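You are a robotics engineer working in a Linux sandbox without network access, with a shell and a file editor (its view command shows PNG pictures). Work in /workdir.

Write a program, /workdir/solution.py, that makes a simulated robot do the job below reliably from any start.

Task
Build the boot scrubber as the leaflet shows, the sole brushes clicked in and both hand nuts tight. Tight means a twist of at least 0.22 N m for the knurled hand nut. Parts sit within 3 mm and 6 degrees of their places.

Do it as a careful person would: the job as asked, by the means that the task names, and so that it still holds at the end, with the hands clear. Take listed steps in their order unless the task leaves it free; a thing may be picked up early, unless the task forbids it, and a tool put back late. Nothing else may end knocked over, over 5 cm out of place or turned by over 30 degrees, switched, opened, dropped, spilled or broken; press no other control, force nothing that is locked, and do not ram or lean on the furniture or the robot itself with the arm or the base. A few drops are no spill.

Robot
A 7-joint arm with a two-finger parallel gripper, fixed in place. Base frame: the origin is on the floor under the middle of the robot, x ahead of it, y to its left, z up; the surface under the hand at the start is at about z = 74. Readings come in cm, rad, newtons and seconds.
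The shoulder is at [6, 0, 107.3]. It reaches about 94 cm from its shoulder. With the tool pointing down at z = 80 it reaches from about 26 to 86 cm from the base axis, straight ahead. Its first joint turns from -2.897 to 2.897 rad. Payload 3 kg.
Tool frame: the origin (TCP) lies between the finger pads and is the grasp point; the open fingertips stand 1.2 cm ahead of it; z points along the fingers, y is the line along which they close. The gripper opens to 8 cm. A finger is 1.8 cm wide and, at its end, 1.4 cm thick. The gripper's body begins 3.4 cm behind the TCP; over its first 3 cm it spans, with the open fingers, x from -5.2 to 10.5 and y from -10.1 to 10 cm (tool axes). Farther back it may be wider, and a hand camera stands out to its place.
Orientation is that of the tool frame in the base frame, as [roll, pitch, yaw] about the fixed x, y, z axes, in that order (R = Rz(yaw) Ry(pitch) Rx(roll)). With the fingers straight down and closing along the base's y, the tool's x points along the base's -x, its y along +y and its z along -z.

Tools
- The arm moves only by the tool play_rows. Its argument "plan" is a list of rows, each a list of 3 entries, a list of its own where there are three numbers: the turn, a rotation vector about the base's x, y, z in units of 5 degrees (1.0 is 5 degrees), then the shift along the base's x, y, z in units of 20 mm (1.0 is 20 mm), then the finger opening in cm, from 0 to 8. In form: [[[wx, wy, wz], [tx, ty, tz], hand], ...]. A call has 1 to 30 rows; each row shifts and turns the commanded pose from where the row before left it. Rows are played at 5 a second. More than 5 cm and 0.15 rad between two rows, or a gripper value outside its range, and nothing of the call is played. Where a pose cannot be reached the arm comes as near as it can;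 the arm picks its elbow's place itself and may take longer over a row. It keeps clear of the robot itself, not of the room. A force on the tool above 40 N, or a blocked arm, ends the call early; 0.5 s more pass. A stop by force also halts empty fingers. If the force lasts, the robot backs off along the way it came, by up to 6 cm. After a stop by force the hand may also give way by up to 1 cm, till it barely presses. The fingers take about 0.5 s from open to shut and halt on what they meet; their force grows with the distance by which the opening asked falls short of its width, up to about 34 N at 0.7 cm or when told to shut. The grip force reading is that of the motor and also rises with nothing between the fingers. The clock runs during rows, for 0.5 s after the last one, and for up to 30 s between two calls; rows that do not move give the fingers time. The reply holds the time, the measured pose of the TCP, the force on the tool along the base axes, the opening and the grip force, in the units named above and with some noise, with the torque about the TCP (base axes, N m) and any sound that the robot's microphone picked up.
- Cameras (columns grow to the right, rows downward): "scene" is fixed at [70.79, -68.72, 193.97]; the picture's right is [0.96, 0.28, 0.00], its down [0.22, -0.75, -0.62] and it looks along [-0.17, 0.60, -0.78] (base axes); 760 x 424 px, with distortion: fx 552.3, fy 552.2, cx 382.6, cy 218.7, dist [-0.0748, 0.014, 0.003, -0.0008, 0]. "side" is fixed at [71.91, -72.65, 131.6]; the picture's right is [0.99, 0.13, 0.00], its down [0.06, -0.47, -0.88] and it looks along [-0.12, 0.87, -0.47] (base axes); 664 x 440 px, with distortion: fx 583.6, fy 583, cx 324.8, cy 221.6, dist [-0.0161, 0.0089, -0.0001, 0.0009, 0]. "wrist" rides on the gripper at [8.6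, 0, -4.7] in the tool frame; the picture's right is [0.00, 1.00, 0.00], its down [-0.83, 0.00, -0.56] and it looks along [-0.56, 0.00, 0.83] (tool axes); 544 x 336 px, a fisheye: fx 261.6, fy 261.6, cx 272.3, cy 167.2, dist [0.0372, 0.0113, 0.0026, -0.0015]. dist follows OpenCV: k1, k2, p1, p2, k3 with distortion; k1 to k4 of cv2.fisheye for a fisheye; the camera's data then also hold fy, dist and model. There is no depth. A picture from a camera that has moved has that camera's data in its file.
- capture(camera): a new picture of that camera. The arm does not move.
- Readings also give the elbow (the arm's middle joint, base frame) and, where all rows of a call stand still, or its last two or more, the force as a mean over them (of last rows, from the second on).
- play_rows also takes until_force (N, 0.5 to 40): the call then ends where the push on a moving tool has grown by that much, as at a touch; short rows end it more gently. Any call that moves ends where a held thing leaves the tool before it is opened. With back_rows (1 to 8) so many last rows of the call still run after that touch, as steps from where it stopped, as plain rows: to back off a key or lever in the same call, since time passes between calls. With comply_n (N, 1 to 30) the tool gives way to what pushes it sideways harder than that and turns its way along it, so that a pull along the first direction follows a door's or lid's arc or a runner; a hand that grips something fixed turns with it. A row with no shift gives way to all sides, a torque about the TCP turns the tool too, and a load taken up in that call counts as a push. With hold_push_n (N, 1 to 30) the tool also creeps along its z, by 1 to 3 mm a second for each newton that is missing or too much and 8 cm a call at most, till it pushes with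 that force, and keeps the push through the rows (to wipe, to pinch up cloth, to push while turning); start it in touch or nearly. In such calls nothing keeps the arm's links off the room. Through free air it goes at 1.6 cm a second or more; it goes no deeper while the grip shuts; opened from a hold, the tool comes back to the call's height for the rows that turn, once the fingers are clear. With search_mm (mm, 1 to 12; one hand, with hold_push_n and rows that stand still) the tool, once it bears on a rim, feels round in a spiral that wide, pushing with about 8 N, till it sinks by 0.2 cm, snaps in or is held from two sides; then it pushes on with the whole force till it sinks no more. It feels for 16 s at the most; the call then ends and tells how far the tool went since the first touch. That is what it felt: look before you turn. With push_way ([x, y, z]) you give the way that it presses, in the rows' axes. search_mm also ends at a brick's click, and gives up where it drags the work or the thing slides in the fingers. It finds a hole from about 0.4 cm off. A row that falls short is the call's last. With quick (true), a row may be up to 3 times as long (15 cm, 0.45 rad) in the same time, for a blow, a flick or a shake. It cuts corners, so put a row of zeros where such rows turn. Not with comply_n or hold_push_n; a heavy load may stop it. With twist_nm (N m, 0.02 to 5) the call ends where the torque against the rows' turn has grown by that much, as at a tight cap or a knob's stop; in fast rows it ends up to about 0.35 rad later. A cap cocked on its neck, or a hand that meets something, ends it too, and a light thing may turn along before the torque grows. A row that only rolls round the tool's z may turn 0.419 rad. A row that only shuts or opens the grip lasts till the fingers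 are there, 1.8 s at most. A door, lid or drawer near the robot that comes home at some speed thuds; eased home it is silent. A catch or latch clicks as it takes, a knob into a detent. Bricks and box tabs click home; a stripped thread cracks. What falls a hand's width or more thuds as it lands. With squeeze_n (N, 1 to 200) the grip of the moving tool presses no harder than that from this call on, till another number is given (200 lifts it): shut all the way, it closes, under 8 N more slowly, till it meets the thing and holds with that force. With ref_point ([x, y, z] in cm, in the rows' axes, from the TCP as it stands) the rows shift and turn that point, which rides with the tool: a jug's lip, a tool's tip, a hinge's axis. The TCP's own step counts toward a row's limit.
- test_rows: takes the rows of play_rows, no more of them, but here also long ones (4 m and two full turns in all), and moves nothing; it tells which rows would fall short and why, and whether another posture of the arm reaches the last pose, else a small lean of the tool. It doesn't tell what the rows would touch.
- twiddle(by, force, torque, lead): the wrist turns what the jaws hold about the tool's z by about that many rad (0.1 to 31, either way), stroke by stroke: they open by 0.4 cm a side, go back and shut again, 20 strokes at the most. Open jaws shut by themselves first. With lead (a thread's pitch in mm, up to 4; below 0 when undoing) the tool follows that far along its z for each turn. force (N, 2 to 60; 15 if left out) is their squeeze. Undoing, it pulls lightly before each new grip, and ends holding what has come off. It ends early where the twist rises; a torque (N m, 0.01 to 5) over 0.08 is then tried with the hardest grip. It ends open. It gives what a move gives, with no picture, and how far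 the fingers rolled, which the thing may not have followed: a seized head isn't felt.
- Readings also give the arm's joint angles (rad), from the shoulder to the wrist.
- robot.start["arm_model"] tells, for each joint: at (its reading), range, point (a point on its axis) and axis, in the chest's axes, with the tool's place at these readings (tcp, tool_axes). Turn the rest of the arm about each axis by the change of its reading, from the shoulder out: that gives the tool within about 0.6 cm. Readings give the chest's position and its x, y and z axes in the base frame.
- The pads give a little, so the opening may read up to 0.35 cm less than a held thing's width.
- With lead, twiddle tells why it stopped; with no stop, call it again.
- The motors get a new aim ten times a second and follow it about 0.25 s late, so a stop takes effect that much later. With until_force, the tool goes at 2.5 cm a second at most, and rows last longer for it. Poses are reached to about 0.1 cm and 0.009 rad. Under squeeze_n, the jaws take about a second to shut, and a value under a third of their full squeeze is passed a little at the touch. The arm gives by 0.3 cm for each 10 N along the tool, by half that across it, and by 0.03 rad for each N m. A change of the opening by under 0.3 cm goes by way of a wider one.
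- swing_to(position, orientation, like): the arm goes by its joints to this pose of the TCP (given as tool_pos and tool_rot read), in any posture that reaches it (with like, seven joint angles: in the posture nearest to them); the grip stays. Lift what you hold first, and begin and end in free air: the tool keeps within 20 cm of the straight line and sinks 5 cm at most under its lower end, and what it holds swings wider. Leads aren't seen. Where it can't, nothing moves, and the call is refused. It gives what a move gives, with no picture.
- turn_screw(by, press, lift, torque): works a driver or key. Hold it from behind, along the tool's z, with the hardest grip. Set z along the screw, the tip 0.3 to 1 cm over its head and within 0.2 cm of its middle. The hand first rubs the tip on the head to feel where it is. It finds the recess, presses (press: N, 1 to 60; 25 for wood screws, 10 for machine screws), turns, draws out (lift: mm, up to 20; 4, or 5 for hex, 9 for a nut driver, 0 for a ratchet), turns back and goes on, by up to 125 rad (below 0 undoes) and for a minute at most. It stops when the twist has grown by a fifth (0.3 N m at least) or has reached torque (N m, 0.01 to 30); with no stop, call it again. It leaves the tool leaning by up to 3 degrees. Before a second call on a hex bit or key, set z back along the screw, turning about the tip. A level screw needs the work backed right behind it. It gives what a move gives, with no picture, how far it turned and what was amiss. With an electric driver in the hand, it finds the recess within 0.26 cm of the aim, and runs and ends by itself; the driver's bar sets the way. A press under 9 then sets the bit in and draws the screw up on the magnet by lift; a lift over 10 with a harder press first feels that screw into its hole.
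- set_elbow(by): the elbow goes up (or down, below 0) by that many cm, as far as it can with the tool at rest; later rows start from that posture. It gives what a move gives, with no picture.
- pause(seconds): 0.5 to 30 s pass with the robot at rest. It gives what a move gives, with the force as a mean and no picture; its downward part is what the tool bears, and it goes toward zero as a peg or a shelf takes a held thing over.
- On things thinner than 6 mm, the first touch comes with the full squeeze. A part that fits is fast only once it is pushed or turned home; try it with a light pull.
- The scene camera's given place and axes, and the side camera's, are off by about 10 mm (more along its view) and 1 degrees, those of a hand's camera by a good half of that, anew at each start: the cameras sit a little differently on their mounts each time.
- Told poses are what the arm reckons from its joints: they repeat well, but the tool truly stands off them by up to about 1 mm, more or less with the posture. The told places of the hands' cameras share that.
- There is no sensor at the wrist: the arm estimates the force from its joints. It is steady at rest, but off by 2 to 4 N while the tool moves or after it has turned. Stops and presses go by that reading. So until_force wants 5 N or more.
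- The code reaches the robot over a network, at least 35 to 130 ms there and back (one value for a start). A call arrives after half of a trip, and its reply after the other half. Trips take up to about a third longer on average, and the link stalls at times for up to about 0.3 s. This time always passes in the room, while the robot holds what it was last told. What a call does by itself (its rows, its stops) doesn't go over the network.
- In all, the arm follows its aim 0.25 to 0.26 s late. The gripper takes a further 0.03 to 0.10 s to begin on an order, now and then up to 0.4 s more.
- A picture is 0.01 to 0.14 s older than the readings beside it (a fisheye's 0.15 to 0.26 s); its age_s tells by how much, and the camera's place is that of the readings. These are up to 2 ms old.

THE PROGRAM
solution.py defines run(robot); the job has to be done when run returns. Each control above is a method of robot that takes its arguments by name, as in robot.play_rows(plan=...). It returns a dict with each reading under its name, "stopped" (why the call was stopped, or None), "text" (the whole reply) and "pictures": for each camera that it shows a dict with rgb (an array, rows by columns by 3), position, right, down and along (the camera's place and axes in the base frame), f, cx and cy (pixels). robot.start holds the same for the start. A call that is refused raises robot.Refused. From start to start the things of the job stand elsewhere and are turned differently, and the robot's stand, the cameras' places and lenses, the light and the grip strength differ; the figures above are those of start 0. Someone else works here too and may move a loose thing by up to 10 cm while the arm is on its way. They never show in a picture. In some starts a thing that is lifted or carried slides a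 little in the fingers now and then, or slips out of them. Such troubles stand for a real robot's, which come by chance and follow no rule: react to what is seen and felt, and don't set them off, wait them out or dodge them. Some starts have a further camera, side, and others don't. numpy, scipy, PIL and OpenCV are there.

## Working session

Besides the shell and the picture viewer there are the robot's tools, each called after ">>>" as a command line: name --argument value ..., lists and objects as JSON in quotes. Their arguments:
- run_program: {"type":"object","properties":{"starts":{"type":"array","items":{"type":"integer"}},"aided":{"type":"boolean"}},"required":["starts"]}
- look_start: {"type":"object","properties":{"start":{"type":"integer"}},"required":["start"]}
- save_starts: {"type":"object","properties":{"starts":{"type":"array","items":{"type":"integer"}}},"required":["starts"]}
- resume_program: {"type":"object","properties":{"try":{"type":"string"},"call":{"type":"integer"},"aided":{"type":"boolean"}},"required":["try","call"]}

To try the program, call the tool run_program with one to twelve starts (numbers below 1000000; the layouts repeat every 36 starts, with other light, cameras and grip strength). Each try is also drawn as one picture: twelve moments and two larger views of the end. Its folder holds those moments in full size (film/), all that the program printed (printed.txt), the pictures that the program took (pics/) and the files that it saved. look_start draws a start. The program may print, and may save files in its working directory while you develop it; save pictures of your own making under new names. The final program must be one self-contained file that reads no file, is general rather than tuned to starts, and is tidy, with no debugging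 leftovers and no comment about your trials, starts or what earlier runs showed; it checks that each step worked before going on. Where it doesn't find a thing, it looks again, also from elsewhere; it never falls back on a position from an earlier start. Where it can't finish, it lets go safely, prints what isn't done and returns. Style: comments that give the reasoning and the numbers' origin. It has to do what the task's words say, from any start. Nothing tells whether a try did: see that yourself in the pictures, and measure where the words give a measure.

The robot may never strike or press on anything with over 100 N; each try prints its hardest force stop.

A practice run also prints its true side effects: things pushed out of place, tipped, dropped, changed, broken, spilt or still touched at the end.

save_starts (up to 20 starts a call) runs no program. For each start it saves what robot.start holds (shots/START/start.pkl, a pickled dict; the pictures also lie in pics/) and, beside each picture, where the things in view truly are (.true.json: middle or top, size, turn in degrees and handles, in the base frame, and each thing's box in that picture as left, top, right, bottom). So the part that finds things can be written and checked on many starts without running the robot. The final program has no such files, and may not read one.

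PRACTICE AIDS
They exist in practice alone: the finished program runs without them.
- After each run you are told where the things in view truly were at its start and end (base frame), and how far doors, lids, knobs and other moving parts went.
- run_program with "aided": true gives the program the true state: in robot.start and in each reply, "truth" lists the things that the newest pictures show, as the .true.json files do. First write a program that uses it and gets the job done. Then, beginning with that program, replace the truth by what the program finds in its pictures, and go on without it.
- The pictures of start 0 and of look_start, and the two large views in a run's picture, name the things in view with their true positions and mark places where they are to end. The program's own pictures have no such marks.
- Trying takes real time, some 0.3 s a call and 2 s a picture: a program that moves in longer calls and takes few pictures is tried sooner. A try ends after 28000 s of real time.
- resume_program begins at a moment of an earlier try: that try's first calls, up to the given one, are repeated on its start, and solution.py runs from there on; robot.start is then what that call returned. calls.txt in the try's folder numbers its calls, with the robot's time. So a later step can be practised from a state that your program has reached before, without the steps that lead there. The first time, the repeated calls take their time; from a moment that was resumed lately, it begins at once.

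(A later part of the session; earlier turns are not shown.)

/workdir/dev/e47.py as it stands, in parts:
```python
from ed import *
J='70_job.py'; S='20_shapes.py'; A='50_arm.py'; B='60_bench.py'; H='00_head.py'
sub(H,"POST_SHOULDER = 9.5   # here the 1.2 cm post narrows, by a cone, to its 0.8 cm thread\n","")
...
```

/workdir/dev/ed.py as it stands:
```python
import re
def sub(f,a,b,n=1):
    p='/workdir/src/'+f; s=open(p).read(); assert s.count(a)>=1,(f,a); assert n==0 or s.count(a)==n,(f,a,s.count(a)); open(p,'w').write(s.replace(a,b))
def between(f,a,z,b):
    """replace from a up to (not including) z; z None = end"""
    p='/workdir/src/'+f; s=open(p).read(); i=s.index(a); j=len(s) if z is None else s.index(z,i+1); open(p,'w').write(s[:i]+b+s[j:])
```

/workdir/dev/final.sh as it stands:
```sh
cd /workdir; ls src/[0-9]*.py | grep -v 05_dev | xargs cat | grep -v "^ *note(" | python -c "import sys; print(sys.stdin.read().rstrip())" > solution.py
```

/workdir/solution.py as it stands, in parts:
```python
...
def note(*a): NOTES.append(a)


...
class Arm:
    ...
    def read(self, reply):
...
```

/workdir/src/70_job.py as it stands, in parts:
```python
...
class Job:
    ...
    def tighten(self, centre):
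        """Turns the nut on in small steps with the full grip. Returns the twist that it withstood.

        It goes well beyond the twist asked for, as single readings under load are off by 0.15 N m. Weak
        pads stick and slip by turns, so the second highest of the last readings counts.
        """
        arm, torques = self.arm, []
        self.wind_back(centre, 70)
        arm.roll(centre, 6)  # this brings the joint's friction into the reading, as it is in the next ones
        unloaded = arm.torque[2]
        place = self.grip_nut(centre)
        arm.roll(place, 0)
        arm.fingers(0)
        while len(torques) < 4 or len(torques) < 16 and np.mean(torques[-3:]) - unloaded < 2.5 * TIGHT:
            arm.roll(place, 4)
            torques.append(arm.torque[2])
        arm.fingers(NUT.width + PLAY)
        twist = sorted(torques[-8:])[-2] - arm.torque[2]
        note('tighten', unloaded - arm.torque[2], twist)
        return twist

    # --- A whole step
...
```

>>> resume_program --try "028_start23" --call 266

```text
start 23: the program ran to its end; ended at 496 s after 20 calls; force stops 0; side effects: none; picture: runs/031_start23/film.png
truly, at the start (base frame, cm): spacer sleeve middle [72.3, 32.1, 75.6], turned -46.0 degrees; bristle ring middle [32.0, 49.6, 75.8], turned 97.0 degrees; bristle ring middle [39.7, 57.3, 75.8], turned -155.0 degrees; bristle ring middle [15.3, 51.5, 75.8], turned 180.0 degrees; spacer sleeve middle [77.4, 33.7, 75.0], turned 112.0 degrees; bristle ring middle [37.7, 70.6, 75.6], turned -176.0 degrees; bristle ring middle [21.8, 69.1, 75.2], turned -12.0 degrees; bristle ring middle [23.3, 37.7, 75.5], turned -162.0 degrees; mud bar middle [60.8, 7.1, 76.8], turned -45.0 degrees; sole brush middle [81.9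, 15.8, 76.5], turned 102.0 degrees; sole brush middle [88.3, 26.7, 75.9], turned -66.0 degrees; sole brush middle [45.2, 15.1, 75.9], turned -44.0 degrees; sole brush middle [77.4, 8.3, 76.5], turned -65.0 degrees; knurled hand nut middle [68.6, 21.8, 75.6], turned -131.0 degrees; knurled hand nut middle [55.2, 16.1, 75.6], turned -13.0 degrees; boot scrubber plate middle [50.6, 35.0, 80.3], turned -45.0 degrees
truly, at the end (base frame, cm): spacer sleeve middle [69.3, 11.8, 75.8], turned 75.0 degrees; bristle ring middle [32.0, 49.6, 75.8], turned 97.0 degrees; bristle ring middle [39.7, 57.3, 75.8], turned -155.0 degrees; bristle ring middle [15.3, 51.5, 75.8], turned 180.0 degrees; spacer sleeve middle [77.4, 33.7, 75.0], turned 112.0 degrees; bristle ring middle [37.7, 70.6, 75.6], turned -176.0 degrees; bristle ring middle [21.8, 69.1, 75.2], turned -12.0 degrees; bristle ring middle [23.3, 37.7, 75.5], turned -162.0 degrees; mud bar middle [60.8, 7.1, 76.8], turned -45.0 degrees; sole brush middle [58.4, 42.9, 77.3], turned 135.0 degrees; sole brush middle [50.3, 34.8, 77.3], turned -45.0 degrees; sole brush middle [46.3, 30.8, 77.3], turned -45.0 degrees; sole brush middle [54.4, 38.8, 77.3], turned -45.0 degrees; knurled hand nut middle [68.6, 21.8, 75.6], turned -131.0 degrees; knurled hand nut middle [55.2, 16.1, 75.6], turned -13.0 degrees; boot scrubber plate middle [50.6, 35.0, 80.3], turned -45.0 degrees
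[  28.   40.  -28.   83. -148.  -32.  119.] [71.56 12.35 93.85]
[ 21.  -2. -10. 111.  -1.  70.   1.] [ 60.01  10.2  113.31]
[34. 17.  5. 96. -3. 81. -6.] [ 52.45  36.5  105.45]
```

>>> resume_program --try "028_start23" --call 571

```text
start 23: the program ran to its end; ended at 568 s after 21 calls; force stops 0; side effects: none; picture: runs/032_start23/film.png
truly, at the start (base frame, cm): spacer sleeve middle [72.3, 32.1, 75.6], turned -46.0 degrees; bristle ring middle [32.0, 49.6, 75.8], turned 97.0 degrees; bristle ring middle [39.7, 57.3, 75.8], turned -155.0 degrees; bristle ring middle [15.3, 51.5, 75.8], turned 180.0 degrees; spacer sleeve middle [77.4, 33.7, 75.0], turned 112.0 degrees; bristle ring middle [37.7, 70.6, 75.6], turned -176.0 degrees; bristle ring middle [21.8, 69.1, 75.2], turned -12.0 degrees; bristle ring middle [23.3, 37.7, 75.5], turned -162.0 degrees; mud bar middle [60.8, 7.1, 76.8], turned -45.0 degrees; sole brush middle [81.9, 15.8, 76.5], turned 102.0 degrees; sole brush middle [88.3, 26.7, 75.9], turned -66.0 degrees; sole brush middle [45.2, 15.1, 75.9], turned -44.0 degrees; sole brush middle [77.4, 8.3, 76.5], turned -65.0 degrees; knurled hand nut middle [68.6, 21.8, 75.6], turned -131.0 degrees; knurled hand nut middle [55.2, 16.1, 75.6], turned -13.0 degrees; boot scrubber plate middle [50.6, 35.0, 80.3], turned -45.0 degrees
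truly, at the end (base frame, cm): spacer sleeve middle [69.3, 11.8, 75.8], turned 75.0 degrees; bristle ring middle [32.0, 49.6, 75.8], turned 97.0 degrees; bristle ring middle [39.7, 57.3, 75.8], turned -155.0 degrees; bristle ring middle [15.3, 51.5, 75.8], turned 180.0 degrees; spacer sleeve middle [77.4, 33.7, 75.0], turned 112.0 degrees; bristle ring middle [37.7, 70.6, 75.6], turned -176.0 degrees; bristle ring middle [21.8, 69.1, 75.2], turned -12.0 degrees; bristle ring middle [23.3, 37.7, 75.5], turned -162.0 degrees; mud bar middle [60.8, 7.1, 76.8], turned -45.0 degrees; sole brush middle [58.4, 42.9, 77.3], turned 135.0 degrees; sole brush middle [50.3, 34.8, 77.3], turned -45.0 degrees; sole brush middle [46.3, 30.8, 77.3], turned -45.0 degrees; sole brush middle [54.4, 38.8, 77.3], turned -45.0 degrees; knurled hand nut middle [68.6, 21.8, 75.6], turned -131.0 degrees; knurled hand nut middle [55.2, 16.1, 75.6], turned -13.0 degrees; boot scrubber plate middle [50.6, 35.0, 80.3], turned -45.0 degrees
[  98.   24.  -64.  109. -164.  -33.   15.] [ 47.68  34.   101.81]
[ 44.  -2.  -5. 111.  -0.  70.   0.] [ 48.63  34.74 113.24]
[38. 17.  1. 97. -2. 81. -6.] [ 52.35  36.61 105.5 ]
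```

```bash
cd /workdir/dev; python3 - <<'E'
from ed import *
sub('70_job.py','''        twist = sorted(torques[-8:])[-2] - arm.torque[2]
        note('tighten', unloaded - arm.torque[2], twist)
        return twist
''','''        return sorted(torques[-8:])[-2] - arm.torque[2]
''')
E
cd ..; sh dev/final.sh; cp solution.py dev/final_v2.py; diff dev/final_v1.py solution.py; python3 -c "import solution"; awk 'length>110' solution.py | wc -l; grep -nE "note\(|truth|open\(|pickle" solution.py; md5sum solution.py
```

```text
1274c1274,1276
<         arm.play(path([arm.aim] + (self.route(goal) or [Pose((*arm.aim.p[:2], goal.p[2]), arm.aim.R)])))
---
>         # Failing a way there, the arm is raised about its shoulder, which takes no other joint.
>         raised = about(SHOULDER, swing(unit(arm.aim.p - SHOULDER), unit(goal.p - SHOULDER))) @ arm.aim
>         arm.play(path([arm.aim] + (self.route(goal) or [raised])))
1283c1285,1289
<         self.arm.move([self.arm.tool.shifted(max(by, 0) * Z)], step=1.5)
---
>         goal = self.arm.tool.shifted(max(by, 0) * Z)
>         if self.bench and self.arm.contorted() and not self.arm.can_follow([goal]):
>             self.untwist()
>         else:
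>             self.arm.move([goal], step=1.5)
1540c1546,1547
<         for rank, rest in enumerate(shape.rests):
---
>         # Fingertips that reach below the part have to let it fall the last few mm.
>         for rank, (fall, rest) in enumerate(itertools.product((0, 0.7), shape.rests)):
1545c1552
<                 tool = pose @ in_hand.inv
---
>                 tool = pose.shifted(fall * Z) @ in_hand.inv
1733,1734c1740
<         twist = sorted(torques[-8:])[-2] - arm.torque[2]
<         return twist
---
>         return sorted(torques[-8:])[-2] - arm.torque[2]
0
71bb216934a9c3bc3bab25889d303f9c  solution.py
```

>>> run_program --starts '[108,109,111,117,118,120,123,131,132,133,135,141]'

```text
start 108: the program ran to its end; ended at 731 s after 427 calls; force stops 0; side effects: none; picture: runs/033_start108/film.png
truly, at the start (base frame, cm): spacer sleeve middle [63.6, -3.6, 75.6], turned 172.0 degrees; bristle ring middle [30.4, 41.0, 75.8], turned -45.0 degrees; bristle ring middle [49.5, 42.4, 75.8], turned 50.0 degrees; bristle ring middle [19.9, 34.3, 75.8], turned -79.0 degrees; spacer sleeve middle [90.4, 3.3, 75.4], turned 84.0 degrees; bristle ring middle [40.9, 37.2, 75.8], turned -68.0 degrees; bristle ring middle [56.6, 55.6, 75.2], turned 152.0 degrees; bristle ring middle [37.5, 47.2, 75.8], turned -161.0 degrees; mud bar middle [64.3, -10.6, 76.8], turned -45.0 degrees; sole brush middle [79.7, 17.7, 75.9], turned 133.0 degrees; sole brush middle [80.8, -1.2, 76.5], turned -45.0 degrees; sole brush middle [57.0, -9.2, 75.9], turned 134.0 degrees; sole brush middle [72.1, -10.0, 76.5], turned -45.0 degrees; knurled hand nut middle [69.9, 26.3, 75.0], turned -108.0 degrees; knurled hand nut middle [83.0, -11.7, 75.0], turned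 -95.0 degrees; boot scrubber plate middle [54.1, 17.3, 80.3], turned -45.0 degrees
truly, at the end (base frame, cm): spacer sleeve middle [49.7, 25.3, 76.4], turned -156.0 degrees; bristle ring middle [62.2, 12.8, 78.6], turned -104.0 degrees; bristle ring middle [49.7, 25.3, 81.0], turned 35.0 degrees; bristle ring middle [49.7, 25.3, 83.3], turned -126.0 degrees; spacer sleeve middle [62.2, 12.9, 76.4], turned 5.0 degrees; bristle ring middle [49.7, 25.3, 78.6], turned -84.0 degrees; bristle ring middle [62.1, 12.8, 81.0], turned 119.0 degrees; bristle ring middle [62.1, 12.8, 83.3], turned 153.0 degrees; mud bar middle [46.0, 9.2, 77.6], turned -45.0 degrees; sole brush middle [49.9, 13.1, 77.3], turned 135.0 degrees; sole brush middle [62.0, 25.2, 77.3], turned -45.0 degrees; sole brush middle [53.9, 17.1, 77.3], turned 135.0 degrees; sole brush middle [58.0, 21.1, 77.3], turned -45.0 degrees; knurled hand nut middle [62.1, 12.9, 85.6], turned -154.0 degrees; knurled hand nut middle [49.7, 25.3, 85.6], turned -94.0 degrees; boot scrubber plate middle [54.1, 17.3, 80.3], turned -45.0 degrees
Trouble with a sole brush: it could not be gripped as its place needs.
The boot scrubber is built.

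start 109: the program ran to its end; ended at 749 s after 464 calls; force stops 0; side effects: none; picture: runs/033_start109/film.png
truly, at the start (base frame, cm): spacer sleeve middle [32.8, 39.5, 75.6], turned -159.0 degrees; bristle ring middle [13.6, 60.4, 75.2], turned 129.0 degrees; bristle ring middle [42.2, 51.6, 75.7], turned -128.0 degrees; bristle ring middle [41.4, 67.6, 75.2], turned -153.0 degrees; spacer sleeve middle [52.8, 14.3, 75.6], turned 89.0 degrees; bristle ring middle [21.5, 40.9, 75.8], turned -112.0 degrees; bristle ring middle [7.8, 44.8, 75.8], turned -21.0 degrees; bristle ring middle [14.7, 34.4, 75.7], turned -29.0 degrees; mud bar middle [53.7, 0.0, 76.8], turned -45.0 degrees; sole brush middle [70.7, 26.7, 75.9], turned -47.0 degrees; sole brush middle [67.2, 16.8, 76.5], turned 143.0 degrees; sole brush middle [65.8, 5.0, 76.5], turned -45.0 degrees; sole brush middle [61.4, 0.6, 76.5], turned -45.0 degrees; knurled hand nut middle [78.7, 12.5, 75.6], turned 131.0 degrees; knurled hand nut middle [45.4, 1.6, 75.0], turned -14.0 degrees; boot scrubber plate middle [43.5, 27.9, 80.3], turned -45.0 degrees
truly, at the end (base frame, cm): spacer sleeve middle [39.1, 35.9, 76.4], turned -167.0 degrees; bristle ring middle [51.5, 23.5, 78.6], turned 62.0 degrees; bristle ring middle [51.5, 23.4, 81.0], turned -165.0 degrees; bristle ring middle [39.1, 35.9, 83.3], turned -177.0 degrees; spacer sleeve middle [51.5, 23.5, 76.4], turned 96.0 degrees; bristle ring middle [39.1, 35.9, 78.6], turned -137.0 degrees; bristle ring middle [39.0, 35.9, 81.0], turned -84.0 degrees; bristle ring middle [51.5, 23.4, 83.3], turned -115.0 degrees; mud bar middle [35.3, 19.8, 77.6], turned -45.0 degrees; sole brush middle [39.3, 23.7, 77.3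], turned -45.0 degrees; sole brush middle [51.4, 35.7, 77.3], turned 135.0 degrees; sole brush middle [47.3, 31.7, 77.3], turned -45.0 degrees; sole brush middle [43.3, 27.7, 77.3], turned -45.0 degrees; knurled hand nut middle [39.1, 35.9, 85.6], turned 124.0 degrees; knurled hand nut middle [51.5, 23.4, 85.6], turned -20.0 degrees; boot scrubber plate middle [43.5, 27.9, 80.3], turned -45.0 degrees
Trouble with a sole brush: it is not where it was seen.
Trouble with a blue ring: it slipped out of the fingers.
The boot scrubber is built.

start 111: the program ran to its end; ended at 721 s after 432 calls; force stops 0; side effects: none; picture: runs/033_start111/film.png
truly, at the start (base frame, cm): spacer sleeve middle [68.2, -46.8, 75.0], turned -43.0 degrees; bristle ring middle [46.1, -3.4, 75.8], turned 39.0 degrees; bristle ring middle [61.8, -3.3, 75.6], turned -139.0 degrees; bristle ring middle [30.7, 24.1, 75.2], turned -77.0 degrees; spacer sleeve middle [35.2, -36.5, 75.6], turned 111.0 degrees; bristle ring middle [47.9, 26.4, 75.2], turned 129.0 degrees; bristle ring middle [52.4, 15.3, 75.8], turned -166.0 degrees; bristle ring middle [36.7, 7.2, 75.8], turned -96.0 degrees; mud bar middle [33.0, -48.0, 76.8], turned -90.0 degrees; sole brush middle [59.8, -37.1, 76.5], turned 173.0 degrees; sole brush middle [51.3, -53.0, 76.5], turned -90.0 degrees; sole brush middle [45.1, -53.0, 76.5], turned -90.0 degrees; sole brush middle [38.9, -53.0, 76.5], turned -90.0 degrees; knurled hand nut middle [59.5, -61.7, 75.0], turned -174.0 degrees; knurled hand nut middle [46.7, -36.9, 75.6], turned -9.0 degrees; boot scrubber plate middle [45.5, -21.0, 80.3], turned -90.0 degrees
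truly, at the end (base frame, cm): spacer sleeve middle [48.1, -12.2, 76.4], turned -22.0 degrees; bristle ring middle [48.1, -12.2, 78.6], turned 20.0 degrees; bristle ring middle [48.0, -29.8, 81.0], turned 174.0 degrees; bristle ring middle [48.0, -29.8, 83.3], turned -171.0 degrees; spacer sleeve middle [48.0, -29.8, 76.4], turned 117.0 degrees; bristle ring middle [48.0, -29.8, 78.6], turned 40.0 degrees; bristle ring middle [48.0, -12.2, 81.0], turned 135.0 degrees; bristle ring middle [48.0, -12.2, 83.3], turned -134.0 degrees; mud bar middle [34.0, -21.0, 77.6], turned -90.0 degrees; sole brush middle [56.6, -21.0, 77.3], turned -90.0 degrees; sole brush middle [50.9, -21.0, 77.3], turned -90.0 degrees; sole brush middle [45.2, -21.0, 77.3], turned -90.0 degrees; sole brush middle [39.5, -21.0, 77.3], turned -90.0 degrees; knurled hand nut middle [48.0, -12.2, 85.6], turned 173.0 degrees; knurled hand nut middle [48.0, -29.8, 85.6], turned -41.0 degrees; boot scrubber plate middle [45.5, -21.0, 80.3], turned -90.0 degrees
The boot scrubber is built.

start 117: the program ran to its end; ended at 763 s after 471 calls; force stops 0; side effects: none; picture: runs/033_start117/film.png
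truly, at the start (base frame, cm): spacer sleeve middle [58.4, -6.1, 75.0], turned 83.0 degrees; bristle ring middle [32.1, 55.2, 75.8], turned 20.0 degrees; bristle ring middle [25.3, 49.1, 75.8], turned -59.0 degrees; bristle ring middle [19.4, 35.4, 75.6], turned 78.0 degrees; spacer sleeve middle [70.5, 0.1, 75.6], turned 106.0 degrees; bristle ring middle [33.2, 38.7, 75.8], turned 95.0 degrees; bristle ring middle [43.4, 56.7, 75.8], turned -147.0 degrees; bristle ring middle [27.8, 27.7, 75.6], turned -66.0 degrees; mud bar middle [64.3, -3.5, 76.8], turned -45.0 degrees; sole brush middle [86.5, 15.3, 76.3], turned 160.0 degrees; sole brush middle [95.1, 6.0, 75.9], turned -136.0 degrees; sole brush middle [73.3, 20.1, 76.5], turned -144.0 degrees; sole brush middle [78.8, 5.0, 76.5], turned -56.0 degrees; knurled hand nut middle [62.7, 4.7, 75.6], turned 40.0 degrees; knurled hand nut middle [79.9, -8.4, 75.0], turned 130.0 degrees; boot scrubber plate middle [54.1, 24.4, 80.3], turned -45.0 degrees
truly, at the end (base frame, cm): spacer sleeve middle [49.6, 32.4, 76.4], turned 148.0 degrees; bristle ring middle [62.1, 19.9, 78.6], turned -32.0 degrees; bristle ring middle [49.6, 32.4, 81.0], turned -110.0 degrees; bristle ring middle [49.6, 32.4, 83.3], turned 26.0 degrees; spacer sleeve middle [62.1, 19.9, 76.4], turned 122.0 degrees; bristle ring middle [49.7, 32.4, 78.6], turned 71.0 degrees; bristle ring middle [62.1, 19.9, 81.0], turned 123.0 degrees; bristle ring middle [62.0, 19.9, 83.3], turned -129.0 degrees; mud bar middle [46.0, 16.2, 77.6], turned -45.0 degrees; sole brush middle [53.9, 24.2, 77.3], turned 135.0 degrees; sole brush middle [49.9, 20.1, 77.3], turned 135.0 degrees; sole brush middle [62.0, 32.2, 77.3], turned -45.0 degrees; sole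 brush middle [57.9, 28.2, 77.3], turned -45.0 degrees; knurled hand nut middle [62.1, 19.9, 85.6], turned 25.0 degrees; knurled hand nut middle [49.7, 32.4, 85.6], turned 135.0 degrees; boot scrubber plate middle [54.1, 24.4, 80.3], turned -45.0 degrees
Trouble with a sole brush: it could not be gripped as its place needs.
Trouble with a blue ring: it is not where it was seen.
The boot scrubber is built.

start 118: the program ran to its end; ended at 788 s after 459 calls; force stops 0; side effects: none; picture: runs/033_start118/film.png
truly, at the start (base frame, cm): spacer sleeve middle [63.2, 35.6, 75.0], turned 26.0 degrees; bristle ring middle [28.6, 40.7, 75.8], turned 138.0 degrees; bristle ring middle [19.5, 27.7, 75.5], turned 140.0 degrees; bristle ring middle [40.1, 45.3, 75.8], turned 148.0 degrees; spacer sleeve middle [94.0, 6.8, 75.0], turned -11.0 degrees; bristle ring middle [39.0, 34.4, 75.8], turned -64.0 degrees; bristle ring middle [50.3, 55.9, 75.2], turned 141.0 degrees; bristle ring middle [30.4, 53.0, 75.8], turned 169.0 degrees; mud bar middle [60.8, -7.1, 76.8], turned -45.0 degrees; sole brush middle [82.3, -0.1, 76.5], turned -63.0 degrees; sole brush middle [89.1, 16.7, 75.9], turned -116.0 degrees; sole brush middle [76.0, -7.0, 76.5], turned 138.0 degrees; sole brush middle [73.2, 11.2, 76.5], turned 23.0 degrees; knurled hand nut middle [72.4, -15.5, 75.0], turned -3.0 degrees; knurled hand nut middle [57.1, 3.8, 75.6], turned 110.0 degrees; polishing cloth middle [23.1, 69.6, 75.8], its own corners [[15.8, 67.8, 74.3], [24.8, 65.7, 74.3], [36.1, 67.5, 74.3], [16.5, 71.7, 76.8]], 36% lying open
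truly, at the end (base frame, cm): spacer sleeve middle [46.2, 28.9, 76.4], turned 26.0 degrees; bristle ring middle [46.1, 28.9, 78.6], turned 99.0 degrees; bristle ring middle [58.6, 16.4, 81.0], turned 76.0 degrees; bristle ring middle [46.1, 28.9, 83.3], turned 111.0 degrees; spacer sleeve middle [58.6, 16.5, 76.4], turned 93.0 degrees; bristle ring middle [58.6, 16.4, 78.6], turned -111.0 degrees; bristle ring middle [46.2, 28.9, 81.0], turned 120.0 degrees; bristle ring middle [58.6, 16.4, 83.3], turned 102.0 degrees; mud bar middle [42.4, 12.7, 77.6], turned -45.0 degrees; sole brush middle [58.5, 28.7, 77.3], turned -45.0 degrees; sole brush middle [46.4, 16.6, 77.3], turned -45.0 degrees; sole brush middle [54.4, 24.7, 77.3], turned 135.0 degrees; sole brush middle [50.4, 20.7, 77.3], turned -45.0 degrees; knurled hand nut middle [58.6, 16.4, 85.6], turned -17.0 degrees; knurled hand nut middle [46.2, 28.9, 85.6], turned 108.0 degrees; boot scrubber plate middle [50.6, 20.9, 80.3], turned -45.0 degrees
Trouble with a sole brush: the hand would have no room at its place.
The boot scrubber is built.

start 120: the program ran to its end; ended at 763 s after 458 calls; force stops 0; side effects: none; picture: runs/033_start120/film.png
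truly, at the start (base frame, cm): spacer sleeve middle [65.4, -4.1, 75.0], turned -86.0 degrees; bristle ring middle [45.1, 26.7, 75.8], turned 31.0 degrees; bristle ring middle [56.1, 12.4, 75.8], turned 54.0 degrees; bristle ring middle [29.4, 26.5, 75.6], turned 105.0 degrees; spacer sleeve middle [79.2, -37.4, 75.0], turned -26.0 degrees; bristle ring middle [41.9, 12.2, 75.8], turned -168.0 degrees; bristle ring middle [56.6, 22.0, 75.8], turned -40.0 degrees; bristle ring middle [28.5, 6.9, 75.6], turned 36.0 degrees; mud bar middle [33.0, -38.0, 76.8], turned -90.0 degrees; sole brush middle [58.4, -49.2, 76.5], turned 104.0 degrees; sole brush middle [47.5, -47.5, 76.5], turned -12.0 degrees; sole brush middle [30.1, -47.5, 76.5], turned -176.0 degrees; sole brush middle [38.9, -43.0, 76.5], turned -90.0 degrees; knurled hand nut middle [57.5, -36.1, 75.6], turned -101.0 degrees; knurled hand nut middle [30.9, -26.8, 75.6], turned 107.0 degrees; boot scrubber plate middle [45.5, -11.0, 80.3], turned -90.0 degrees
truly, at the end (base frame, cm): spacer sleeve middle [48.1, -2.2, 76.4], turned -87.0 degrees; bristle ring middle [48.0, -19.8, 78.6], turned -53.0 degrees; bristle ring middle [48.1, -2.2, 81.0], turned 15.0 degrees; bristle ring middle [48.1, -2.2, 83.3], turned 58.0 degrees; spacer sleeve middle [48.0, -19.8, 76.4], turned -11.0 degrees; bristle ring middle [48.1, -2.2, 78.6], turned 151.0 degrees; bristle ring middle [48.1, -19.8, 81.0], turned -115.0 degrees; bristle ring middle [48.0, -19.8, 83.3], turned 9.0 degrees; mud bar middle [34.1, -11.0, 77.6], turned -90.0 degrees; sole brush middle [51.0, -11.0, 77.3], turned 90.0 degrees; sole brush middle [56.7, -11.0, 77.3], turned 90.0 degrees; sole brush middle [45.3, -11.0, 77.3], turned -90.0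 degrees; sole brush middle [39.6, -11.0, 77.3], turned -90.0 degrees; knurled hand nut middle [48.1, -2.2, 85.6], turned -104.0 degrees; knurled hand nut middle [48.1, -19.8, 85.6], turned 85.0 degrees; boot scrubber plate middle [45.6, -11.0, 80.3], turned -90.0 degrees
Trouble with a spacer sleeve: it could not be gripped as its place needs.
The boot scrubber is built.

start 123: the program ran to its end; ended at 664 s after 405 calls; force stops 0; side effects: none; picture: runs/033_start123/film.png
truly, at the start (base frame, cm): spacer sleeve middle [42.4, -31.7, 75.0], turned -145.0 degrees; bristle ring middle [51.6, 43.9, 75.8], turned -120.0 degrees; bristle ring middle [64.5, 30.5, 75.8], turned 79.0 degrees; bristle ring middle [36.7, 41.9, 75.8], turned 149.0 degrees; spacer sleeve middle [68.1, 12.0, 75.0], turned 162.0 degrees; bristle ring middle [52.1, 33.4, 75.8], turned 8.0 degrees; bristle ring middle [43.6, 55.2, 75.2], turned -87.0 degrees; bristle ring middle [32.7, 27.2, 75.5], turned -46.0 degrees; mud bar middle [38.0, -18.0, 76.8], turned -90.0 degrees; sole brush middle [79.3, -22.2, 75.9], turned -49.0 degrees; sole brush middle [62.0, -29.5, 76.5], turned -87.0 degrees; sole brush middle [51.2, -32.6, 75.9], turned 173.0 degrees; sole brush middle [63.0, -12.5, 76.5], turned 77.0 degrees; knurled hand nut middle [52.3, -16.8, 75.6], turned -113.0 degrees; knurled hand nut middle [30.6, 13.3, 75.0], turned 36.0 degrees; boot scrubber plate middle [50.5, 9.0, 80.3], turned -90.0 degrees
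truly, at the end (base frame, cm): spacer sleeve middle [53.0, 17.8, 76.4], turned -58.0 degrees; bristle ring middle [52.9, 0.2, 78.6], turned -147.0 degrees; bristle ring middle [52.9, 0.2, 81.0], turned 72.0 degrees; bristle ring middle [53.0, 17.8, 83.3], turned 135.0 degrees; spacer sleeve middle [52.9, 0.2, 76.4], turned 170.0 degrees; bristle ring middle [53.0, 17.8, 78.6], turned 2.0 degrees; bristle ring middle [53.0, 17.8, 81.0], turned -112.0 degrees; bristle ring middle [53.0, 0.2, 83.3], turned -102.0 degrees; mud bar middle [39.0, 9.0, 77.6], turned -90.0 degrees; sole brush middle [61.6, 9.0, 77.3], turned -90.0 degrees; sole brush middle [50.2, 9.0, 77.3], turned -90.0 degrees; sole brush middle [44.5, 9.0, 77.3], turned -90.0 degrees; sole brush middle [55.9, 9.0, 77.3], turned 90.0 degrees; knurled hand nut middle [53.0, 17.8, 85.6], turned -94.0 degrees; knurled hand nut middle [53.0, 0.2, 85.6], turned -42.0 degrees; boot scrubber plate middle [50.5, 9.0, 80.3], turned -90.0 degrees
The boot scrubber is built.

start 131: the program ran to its end; ended at 690 s after 430 calls; force stops 0; side effects: none; picture: runs/033_start131/film.png
truly, at the start (base frame, cm): spacer sleeve middle [72.3, 32.1, 75.6], turned -46.0 degrees; bristle ring middle [32.0, 49.6, 75.8], turned 97.0 degrees; bristle ring middle [39.7, 57.3, 75.8], turned -155.0 degrees; bristle ring middle [15.3, 51.5, 75.8], turned 180.0 degrees; spacer sleeve middle [77.4, 33.7, 75.0], turned 112.0 degrees; bristle ring middle [37.7, 70.6, 75.6], turned -176.0 degrees; bristle ring middle [21.8, 69.1, 75.2], turned -12.0 degrees; bristle ring middle [23.3, 37.7, 75.5], turned -162.0 degrees; mud bar middle [60.8, 7.1, 76.8], turned -45.0 degrees; sole brush middle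 [81.9, 15.8, 76.5], turned 102.0 degrees; sole brush middle [88.3, 26.7, 75.9], turned -66.0 degrees; sole brush middle [45.2, 15.1, 75.9], turned -44.0 degrees; sole brush middle [77.4, 8.3, 76.5], turned -65.0 degrees; knurled hand nut middle [68.6, 21.8, 75.6], turned -131.0 degrees; knurled hand nut middle [55.2, 16.1, 75.6], turned -13.0 degrees; boot scrubber plate middle [50.6, 35.0, 80.3], turned -45.0 degrees
truly, at the end (base frame, cm): spacer sleeve middle [46.2, 43.1, 76.4], turned -36.0 degrees; bristle ring middle [46.2, 43.0, 78.6], turned 74.0 degrees; bristle ring middle [46.1, 43.1, 81.0], turned -178.0 degrees; bristle ring middle [46.1, 43.0, 83.3], turned 131.0 degrees; spacer sleeve middle [58.5, 30.6, 76.4], turned 102.0 degrees; bristle ring middle [58.6, 30.6, 78.6], turned 155.0 degrees; bristle ring middle [58.6, 30.6, 81.0], turned -69.0 degrees; bristle ring middle [58.6, 30.6, 83.3], turned 134.0 degrees; mud bar middle [42.4, 27.0, 77.6], turned -45.0 degrees; sole brush middle [50.4, 34.8, 77.3], turned 135.0 degrees; sole brush middle [46.3, 30.8, 77.3], turned -45.0 degrees; sole brush middle [58.5, 42.9, 77.3], turned -45.0 degrees; sole brush middle [54.4, 38.9, 77.3], turned -45.0 degrees; knurled hand nut middle [58.6, 30.6, 85.6], turned -167.0 degrees; knurled hand nut middle [46.1, 43.0, 85.6], turned -22.0 degrees; boot scrubber plate middle [50.6, 35.0, 80.3], turned -45.0 degrees
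Trouble with a sole brush: it could not be gripped as its place needs.
The boot scrubber is built.

start 132: the program ran to its end; ended at 772 s after 437 calls; force stops 0; side effects: none; picture: runs/033_start132/film.png
truly, at the start (base frame, cm): spacer sleeve middle [78.3, 16.1, 75.6], turned 4.0 degrees; bristle ring middle [28.0, 46.8, 75.8], turned -139.0 degrees; bristle ring middle [39.0, 52.8, 75.8], turned -137.0 degrees; bristle ring middle [21.0, 39.8, 75.8], turned 89.0 degrees; spacer sleeve middle [73.5, -12.0, 75.5], turned -101.0 degrees; bristle ring middle [35.9, 42.2, 75.8], turned 143.0 degrees; bristle ring middle [54.3, 62.7, 75.2], turned 51.0 degrees; bristle ring middle [27.5, 30.6, 75.8], turned 90.0 degrees; mud bar middle [64.3, -3.5, 76.8], turned -45.0 degrees; sole brush middle [86.7, 18.0, 76.2], turned 163.0 degrees; sole brush middle [91.4, 10.8, 76.3], turned -144.0 degrees; sole brush middle [73.5, 6.6, 76.5], turned -134.0 degrees; sole brush middle [72.1, -2.9, 76.5], turned -45.0 degrees; knurled hand nut middle [91.5, 2.4, 75.0], turned 49.0 degrees; knurled hand nut middle [68.2, -16.0, 75.0], turned -125.0 degrees; boot scrubber plate middle [54.1, 24.4, 80.3], turned -45.0 degrees
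truly, at the end (base frame, cm): spacer sleeve middle [49.7, 32.4, 76.4], turned 36.0 degrees; bristle ring middle [62.1, 19.9, 78.6], turned 172.0 degrees; bristle ring middle [49.7, 32.3, 81.0], turned -159.0 degrees; bristle ring middle [62.2, 19.9, 83.3], turned 36.0 degrees; spacer sleeve middle [62.2, 19.9, 76.4], turned -65.0 degrees; bristle ring middle [49.7, 32.4, 78.6], turned 120.0 degrees; bristle ring middle [62.1, 19.9, 81.0], turned 11.0 degrees; bristle ring middle [49.6, 32.3, 83.3], turned 66.0 degrees; mud bar middle [46.0, 16.2, 77.6], turned -45.0 degrees; sole brush middle [53.9, 24.2, 77.3], turned 135.0 degrees; sole brush middle [49.9, 20.1, 77.3], turned 135.0 degrees; sole brush middle [62.0, 32.2, 77.3], turned -45.0 degrees; sole brush middle [58.0, 28.2, 77.3], turned -45.0 degrees; knurled hand nut middle [62.1, 19.9, 85.6], turned 42.0 degrees; knurled hand nut middle [49.7, 32.4, 85.6], turned -102.0 degrees; boot scrubber plate middle [54.1, 24.4, 80.3], turned -45.0 degrees
Trouble with a sole brush: it could not be gripped as its place needs.
The boot scrubber is built.

start 133: the program ran to its end; ended at 744 s after 428 calls; force stops 0; side effects: none; picture: runs/033_start133/film.png
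truly, at the start (base frame, cm): spacer sleeve middle [80.8, 8.9, 75.6], turned 125.0 degrees; bristle ring middle [52.1, 59.3, 75.2], turned -130.0 degrees; bristle ring middle [21.4, 35.5, 75.8], turned -134.0 degrees; bristle ring middle [22.2, 57.2, 75.2], turned 58.0 degrees; spacer sleeve middle [93.6, 6.9, 75.0], turned 148.0 degrees; bristle ring middle [37.0, 44.9, 75.8], turned 148.0 degrees; bristle ring middle [39.4, 61.2, 75.7], turned 50.0 degrees; bristle ring middle [16.1, 49.5, 75.2], turned -44.0 degrees; mud bar middle [64.3, -3.5, 76.8], turned -45.0 degrees; sole brush middle [88.7, 13.6, 76.3], turned -25.0 degrees; sole brush middle [54.4, 2.3, 76.5], turned -128.0 degrees; sole brush middle [84.8, 2.9, 76.5], turned -134.0 degrees; sole brush middle [73.0, 2.0, 76.5], turned 96.0 degrees; knurled hand nut middle [69.7, 36.9, 75.0], turned -39.0 degrees; knurled hand nut middle [65.8, 7.8, 75.6], turned -144.0 degrees; boot scrubber plate middle [54.1, 24.4, 80.3], turned -45.0 degrees
truly, at the end (base frame, cm): spacer sleeve middle [49.7, 32.4, 76.4], turned 147.0 degrees; bristle ring middle [62.1, 19.9, 78.6], turned -173.0 degrees; bristle ring middle [62.1, 20.0, 81.0], turned 130.0 degrees; bristle ring middle [62.1, 19.9, 83.3], turned -10.0 degrees; spacer sleeve middle [62.1, 19.9, 76.4], turned 106.0 degrees; bristle ring middle [49.6, 32.4, 78.6], turned 122.0 degrees; bristle ring middle [49.7, 32.4, 81.0], turned 15.0 degrees; bristle ring middle [49.7, 32.4, 83.3], turned -107.0 degrees; mud bar middle [46.0, 16.2, 77.6], turned -45.0 degrees; sole brush middle [49.9, 20.2, 77.3], turned -45.0 degrees; sole brush middle [62.0, 32.3, 77.3], turned -45.0 degrees; sole brush middle [53.9, 24.2, 77.3], turned -45.0 degrees;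 sole brush middle [57.9, 28.2, 77.3], turned 135.0 degrees; knurled hand nut middle [62.1, 19.9, 85.6], turned -102.0 degrees; knurled hand nut middle [49.7, 32.4, 85.6], turned -172.0 degrees; boot scrubber plate middle [54.1, 24.4, 80.3], turned -45.0 degrees
Trouble with a sole brush: the hand would have no room at its place.
The boot scrubber is built.

start 135: the program ran to its end; ended at 845 s after 511 calls; force stops 0; side effects: none; picture: runs/033_start135/film.png
truly, at the start (base frame, cm): spacer sleeve middle [64.4, 2.3, 75.0], turned -95.0 degrees; bristle ring middle [30.0, 54.9, 75.5], turned -71.0 degrees; bristle ring middle [53.6, 32.3, 75.8], turned 90.0 degrees; bristle ring middle [42.0, 57.9, 75.2], turned 52.0 degrees; spacer sleeve middle [42.3, -9.1, 75.6], turned 50.0 degrees; bristle ring middle [64.2, 37.1, 75.2], turned -10.0 degrees; bristle ring middle [47.1, 46.6, 75.8], turned 62.0 degrees; bristle ring middle [31.4, 42.0, 75.8], turned -108.0 degrees; mud bar middle [33.0, -13.0, 76.8], turned -90.0 degrees; sole brush middle [59.6, -18.5, 76.5], turned -86.0 degrees; sole brush middle [51.5, -20.8, 76.5], turned -118.0 degrees; sole brush middle [40.1, -28.2, 75.9], turned 4.0 degrees; sole brush middle [38.9, -18.0, 76.5], turned -90.0 degrees; knurled hand nut middle [61.9, -8.5, 75.6], turned -143.0 degrees; knurled hand nut middle [27.1, -8.7, 75.0], turned -93.0 degrees; boot scrubber plate middle [45.5, 14.0, 80.3], turned -90.0 degrees
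truly, at the end (base frame, cm): spacer sleeve middle [48.0, 22.8, 76.4], turned -49.0 degrees; bristle ring middle [48.0, 22.8, 78.6], turned -103.0 degrees; bristle ring middle [48.0, 5.2, 81.0], turned 64.0 degrees; bristle ring middle [48.0, 5.2, 83.3], turned -3.0 degrees; spacer sleeve middle [48.0, 5.2, 76.4], turned 81.0 degrees; bristle ring middle [48.0, 5.2, 78.6], turned -43.0 degrees; bristle ring middle [48.0, 22.8, 81.0], turned 49.0 degrees; bristle ring middle [48.0, 22.8, 83.3], turned -140.0 degrees; mud bar middle [34.0, 14.0, 77.6], turned 90.0 degrees; sole brush middle [50.9, 14.0, 77.3], turned -90.0 degrees; sole brush middle [56.6, 14.0, 77.3], turned -90.0 degrees; sole brush middle [45.2, 14.0, 77.3], turned 90.0 degrees; sole brush middle [39.5, 14.0, 77.3], turned -90.0 degrees; knurled hand nut middle [48.0, 5.2, 85.6], turned -167.0 degrees; knurled hand nut middle [48.0, 22.8, 85.6], turned -95.0 degrees; boot scrubber plate middle [45.5, 14.0, 80.3], turned -90.0 degrees
Trouble with a red ring: it slipped out of the fingers.
Trouble with a blue ring: it slipped out of the fingers.
Trouble with a hand nut: it slipped out of the fingers.
The boot scrubber is built.

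start 141: the program ran to its end; ended at 978 s after 631 calls; force stops 0; side effects: none; picture: runs/033_start141/film.png
truly, at the start (base frame, cm): spacer sleeve middle [61.2, 1.3, 75.0], turned -82.0 degrees; bristle ring middle [46.3, 70.2, 75.2], turned 127.0 degrees; bristle ring middle [26.7, 60.3, 75.7], turned -6.0 degrees; bristle ring middle [19.9, 45.2, 75.8], turned 179.0 degrees; spacer sleeve middle [92.6, 11.4, 75.0], turned -30.0 degrees; bristle ring middle [35.2, 51.5, 75.8], turned 69.0 degrees; bristle ring middle [40.4, 45.3, 75.8], turned -136.0 degrees; bristle ring middle [29.6, 37.5, 75.8], turned 154.0 degrees; mud bar middle [64.3, 3.5, 76.8], turned -45.0 degrees; sole brush middle [74.2, 37.9, 75.9], turned 136.0 degrees; sole brush middle [86.8, 19.9, 76.5], turned -47.0 degrees; sole brush middle [78.5, 1.1, 76.5], turned 137.0 degrees; sole brush middle [69.8, 21.8, 76.5], turned -103.0 degrees; knurled hand nut middle [37.4, 22.4, 75.0], turned 57.0 degrees; knurled hand nut middle [68.4, 8.8, 75.6], turned 86.0 degrees; boot scrubber plate middle [54.1, 31.5, 80.3], turned -45.0 degrees
truly, at the end (base frame, cm): spacer sleeve middle [49.7, 39.4, 76.4], turned -84.0 degrees; bristle ring middle [62.1, 27.0, 78.6], turned 87.0 degrees; bristle ring middle [62.1, 27.0, 81.0], turned -91.0 degrees; bristle ring middle [62.1, 27.0, 83.3], turned 110.0 degrees; spacer sleeve middle [62.1, 27.0, 76.4], turned -62.0 degrees; bristle ring middle [49.6, 39.5, 78.6], turned 9.0 degrees; bristle ring middle [49.7, 39.5, 81.0], turned 170.0 degrees; bristle ring middle [49.6, 39.5, 83.3], turned 100.0 degrees; mud bar middle [46.0, 23.3, 77.6], turned -45.0 degrees; sole brush middle [49.9, 27.2, 77.3], turned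 135.0 degrees; sole brush middle [53.9, 31.3, 77.3], turned -45.0 degrees; sole brush middle [62.0, 39.3, 77.3], turned 135.0 degrees; sole brush middle [57.9, 35.3, 77.3], turned -45.0 degrees; knurled hand nut middle [49.7, 39.5, 85.6], turned 6.0 degrees; knurled hand nut middle [62.1, 27.0, 85.6], turned 39.0 degrees; boot scrubber plate middle [54.1, 31.5, 80.3], turned -45.0 degrees
Trouble with a sole brush: it could not be gripped as its place needs.
Trouble with a sole brush: it slipped out of the fingers.
Trouble with a sole brush: it could not be gripped as its place needs.
Trouble with a sole brush: it could not be gripped as its place needs.
Trouble with a sole brush: it could not be gripped as its place needs.
Trouble with a sole brush: the arm stopped on its way (None).
Trouble with a sole brush: the arm stopped on its way (None).
Trouble with a sole brush: it could not be gripped as its place needs.
The boot scrubber is built.
```

```bash
cd /workdir && md5sum solution.py dev/final_v2.py runs/033_start141/solution.py && python3 - <<'E'
import glob,cv2,numpy as np
ims=[]
for d in sorted(glob.glob('runs/033_*')):
    f=sorted(glob.glob(d+'/pics/*wrist.png'),key=lambda f:int(f.split('/')[-1].split('_')[0]))
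    a=cv2.imread(f[-2])[:,110:434]; b=cv2.imread(sorted(glob.glob(d+'/film/*.png'))[-1])
    b=cv2.resize(b,(324,190),interpolation=cv2.INTER_AREA)
    cv2.putText(a,d.split('start')[1],(5,22),0,0.7,(0,255,255),2)
    ims.append(np.vstack([a,b]))
cv2.imwrite('/tmp/end12.png',np.vstack([np.hstack(ims[i:i+6]) for i in range(0,12,6)]))
E
```

```text
71bb216934a9c3bc3bab25889d303f9c  solution.py
71bb216934a9c3bc3bab25889d303f9c  dev/final_v2.py
71bb216934a9c3bc3bab25889d303f9c  runs/033_start141/solution.py
```

View /tmp/end12.png

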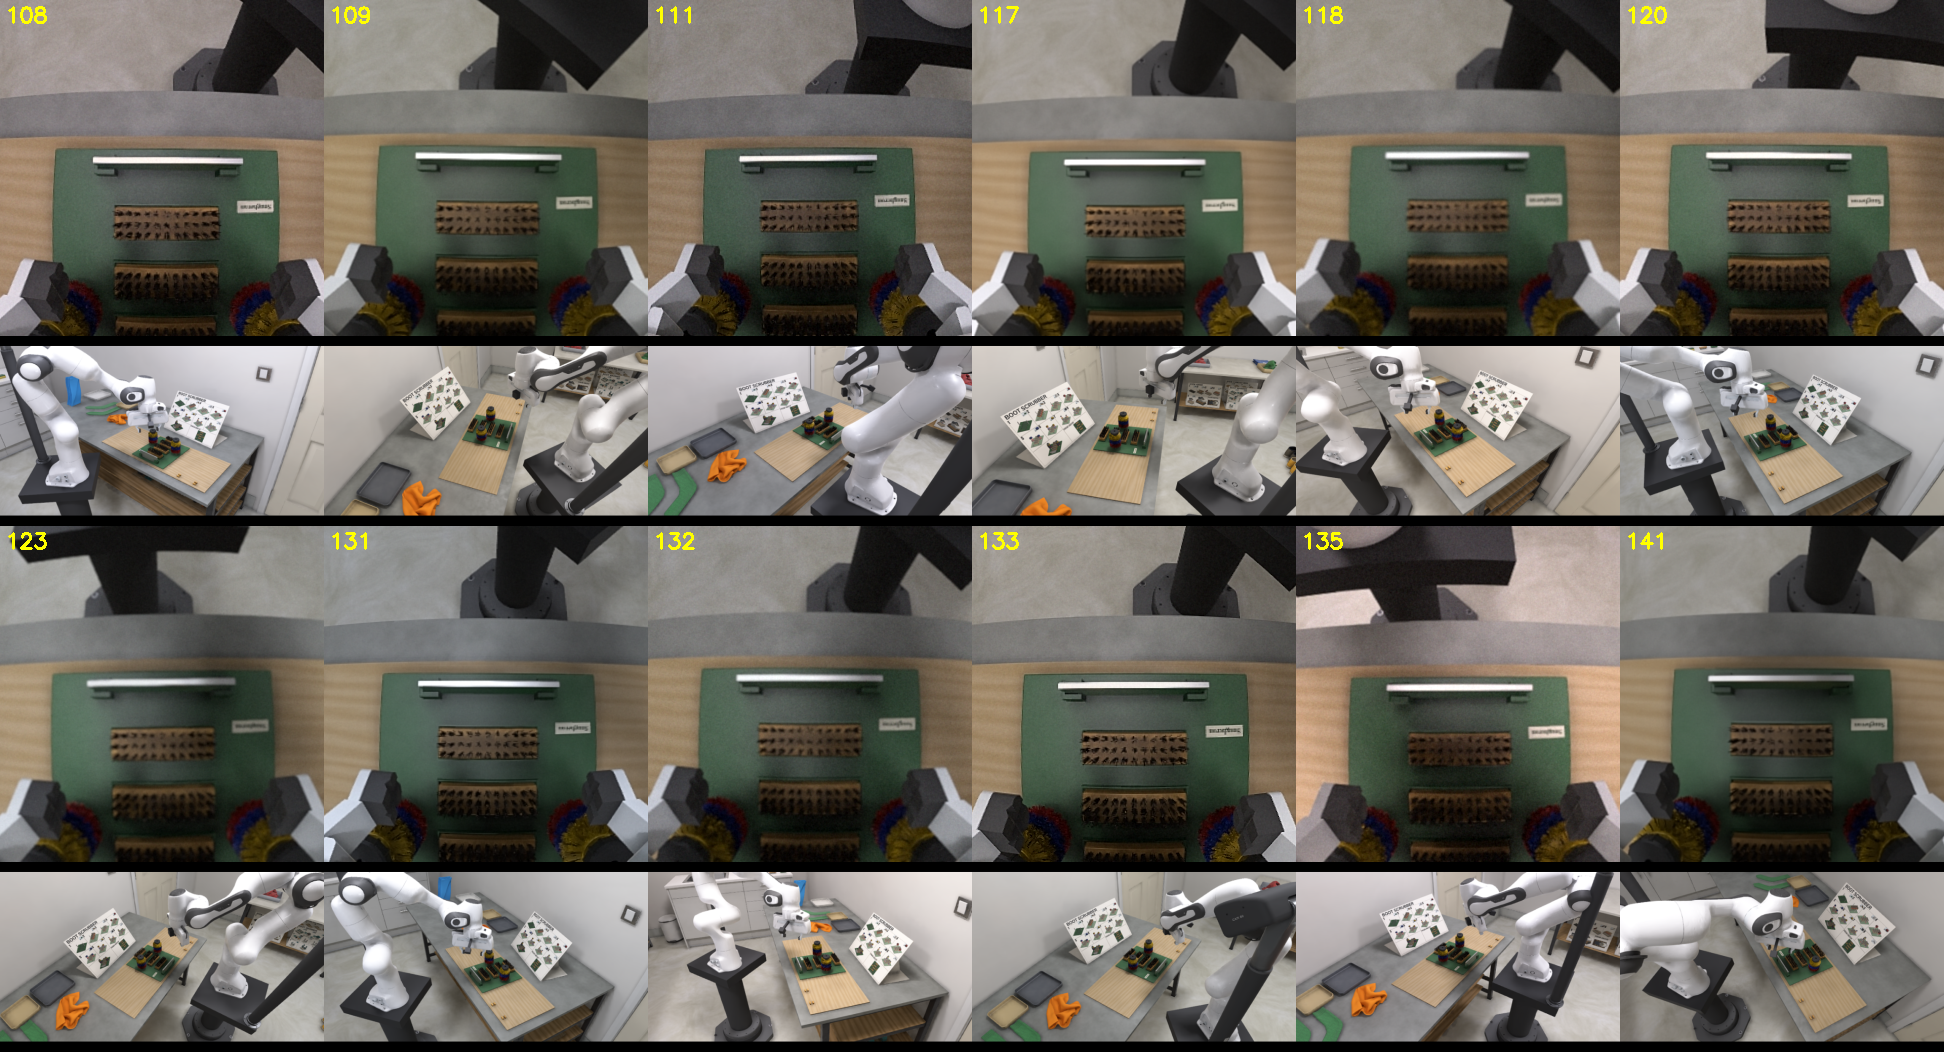

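```bash
cd /workdir && md5sum solution.py dev/final_v2.py && python3 -c "import ast; t=ast.parse(open('solution.py').read()); print('run defined:', any(getattr(n,'name','')=='run' for n in t.body))"
```

```text
71bb216934a9c3bc3bab25889d303f9c  solution.py
71bb216934a9c3bc3bab25889d303f9c  dev/final_v2.py
run defined: True
```

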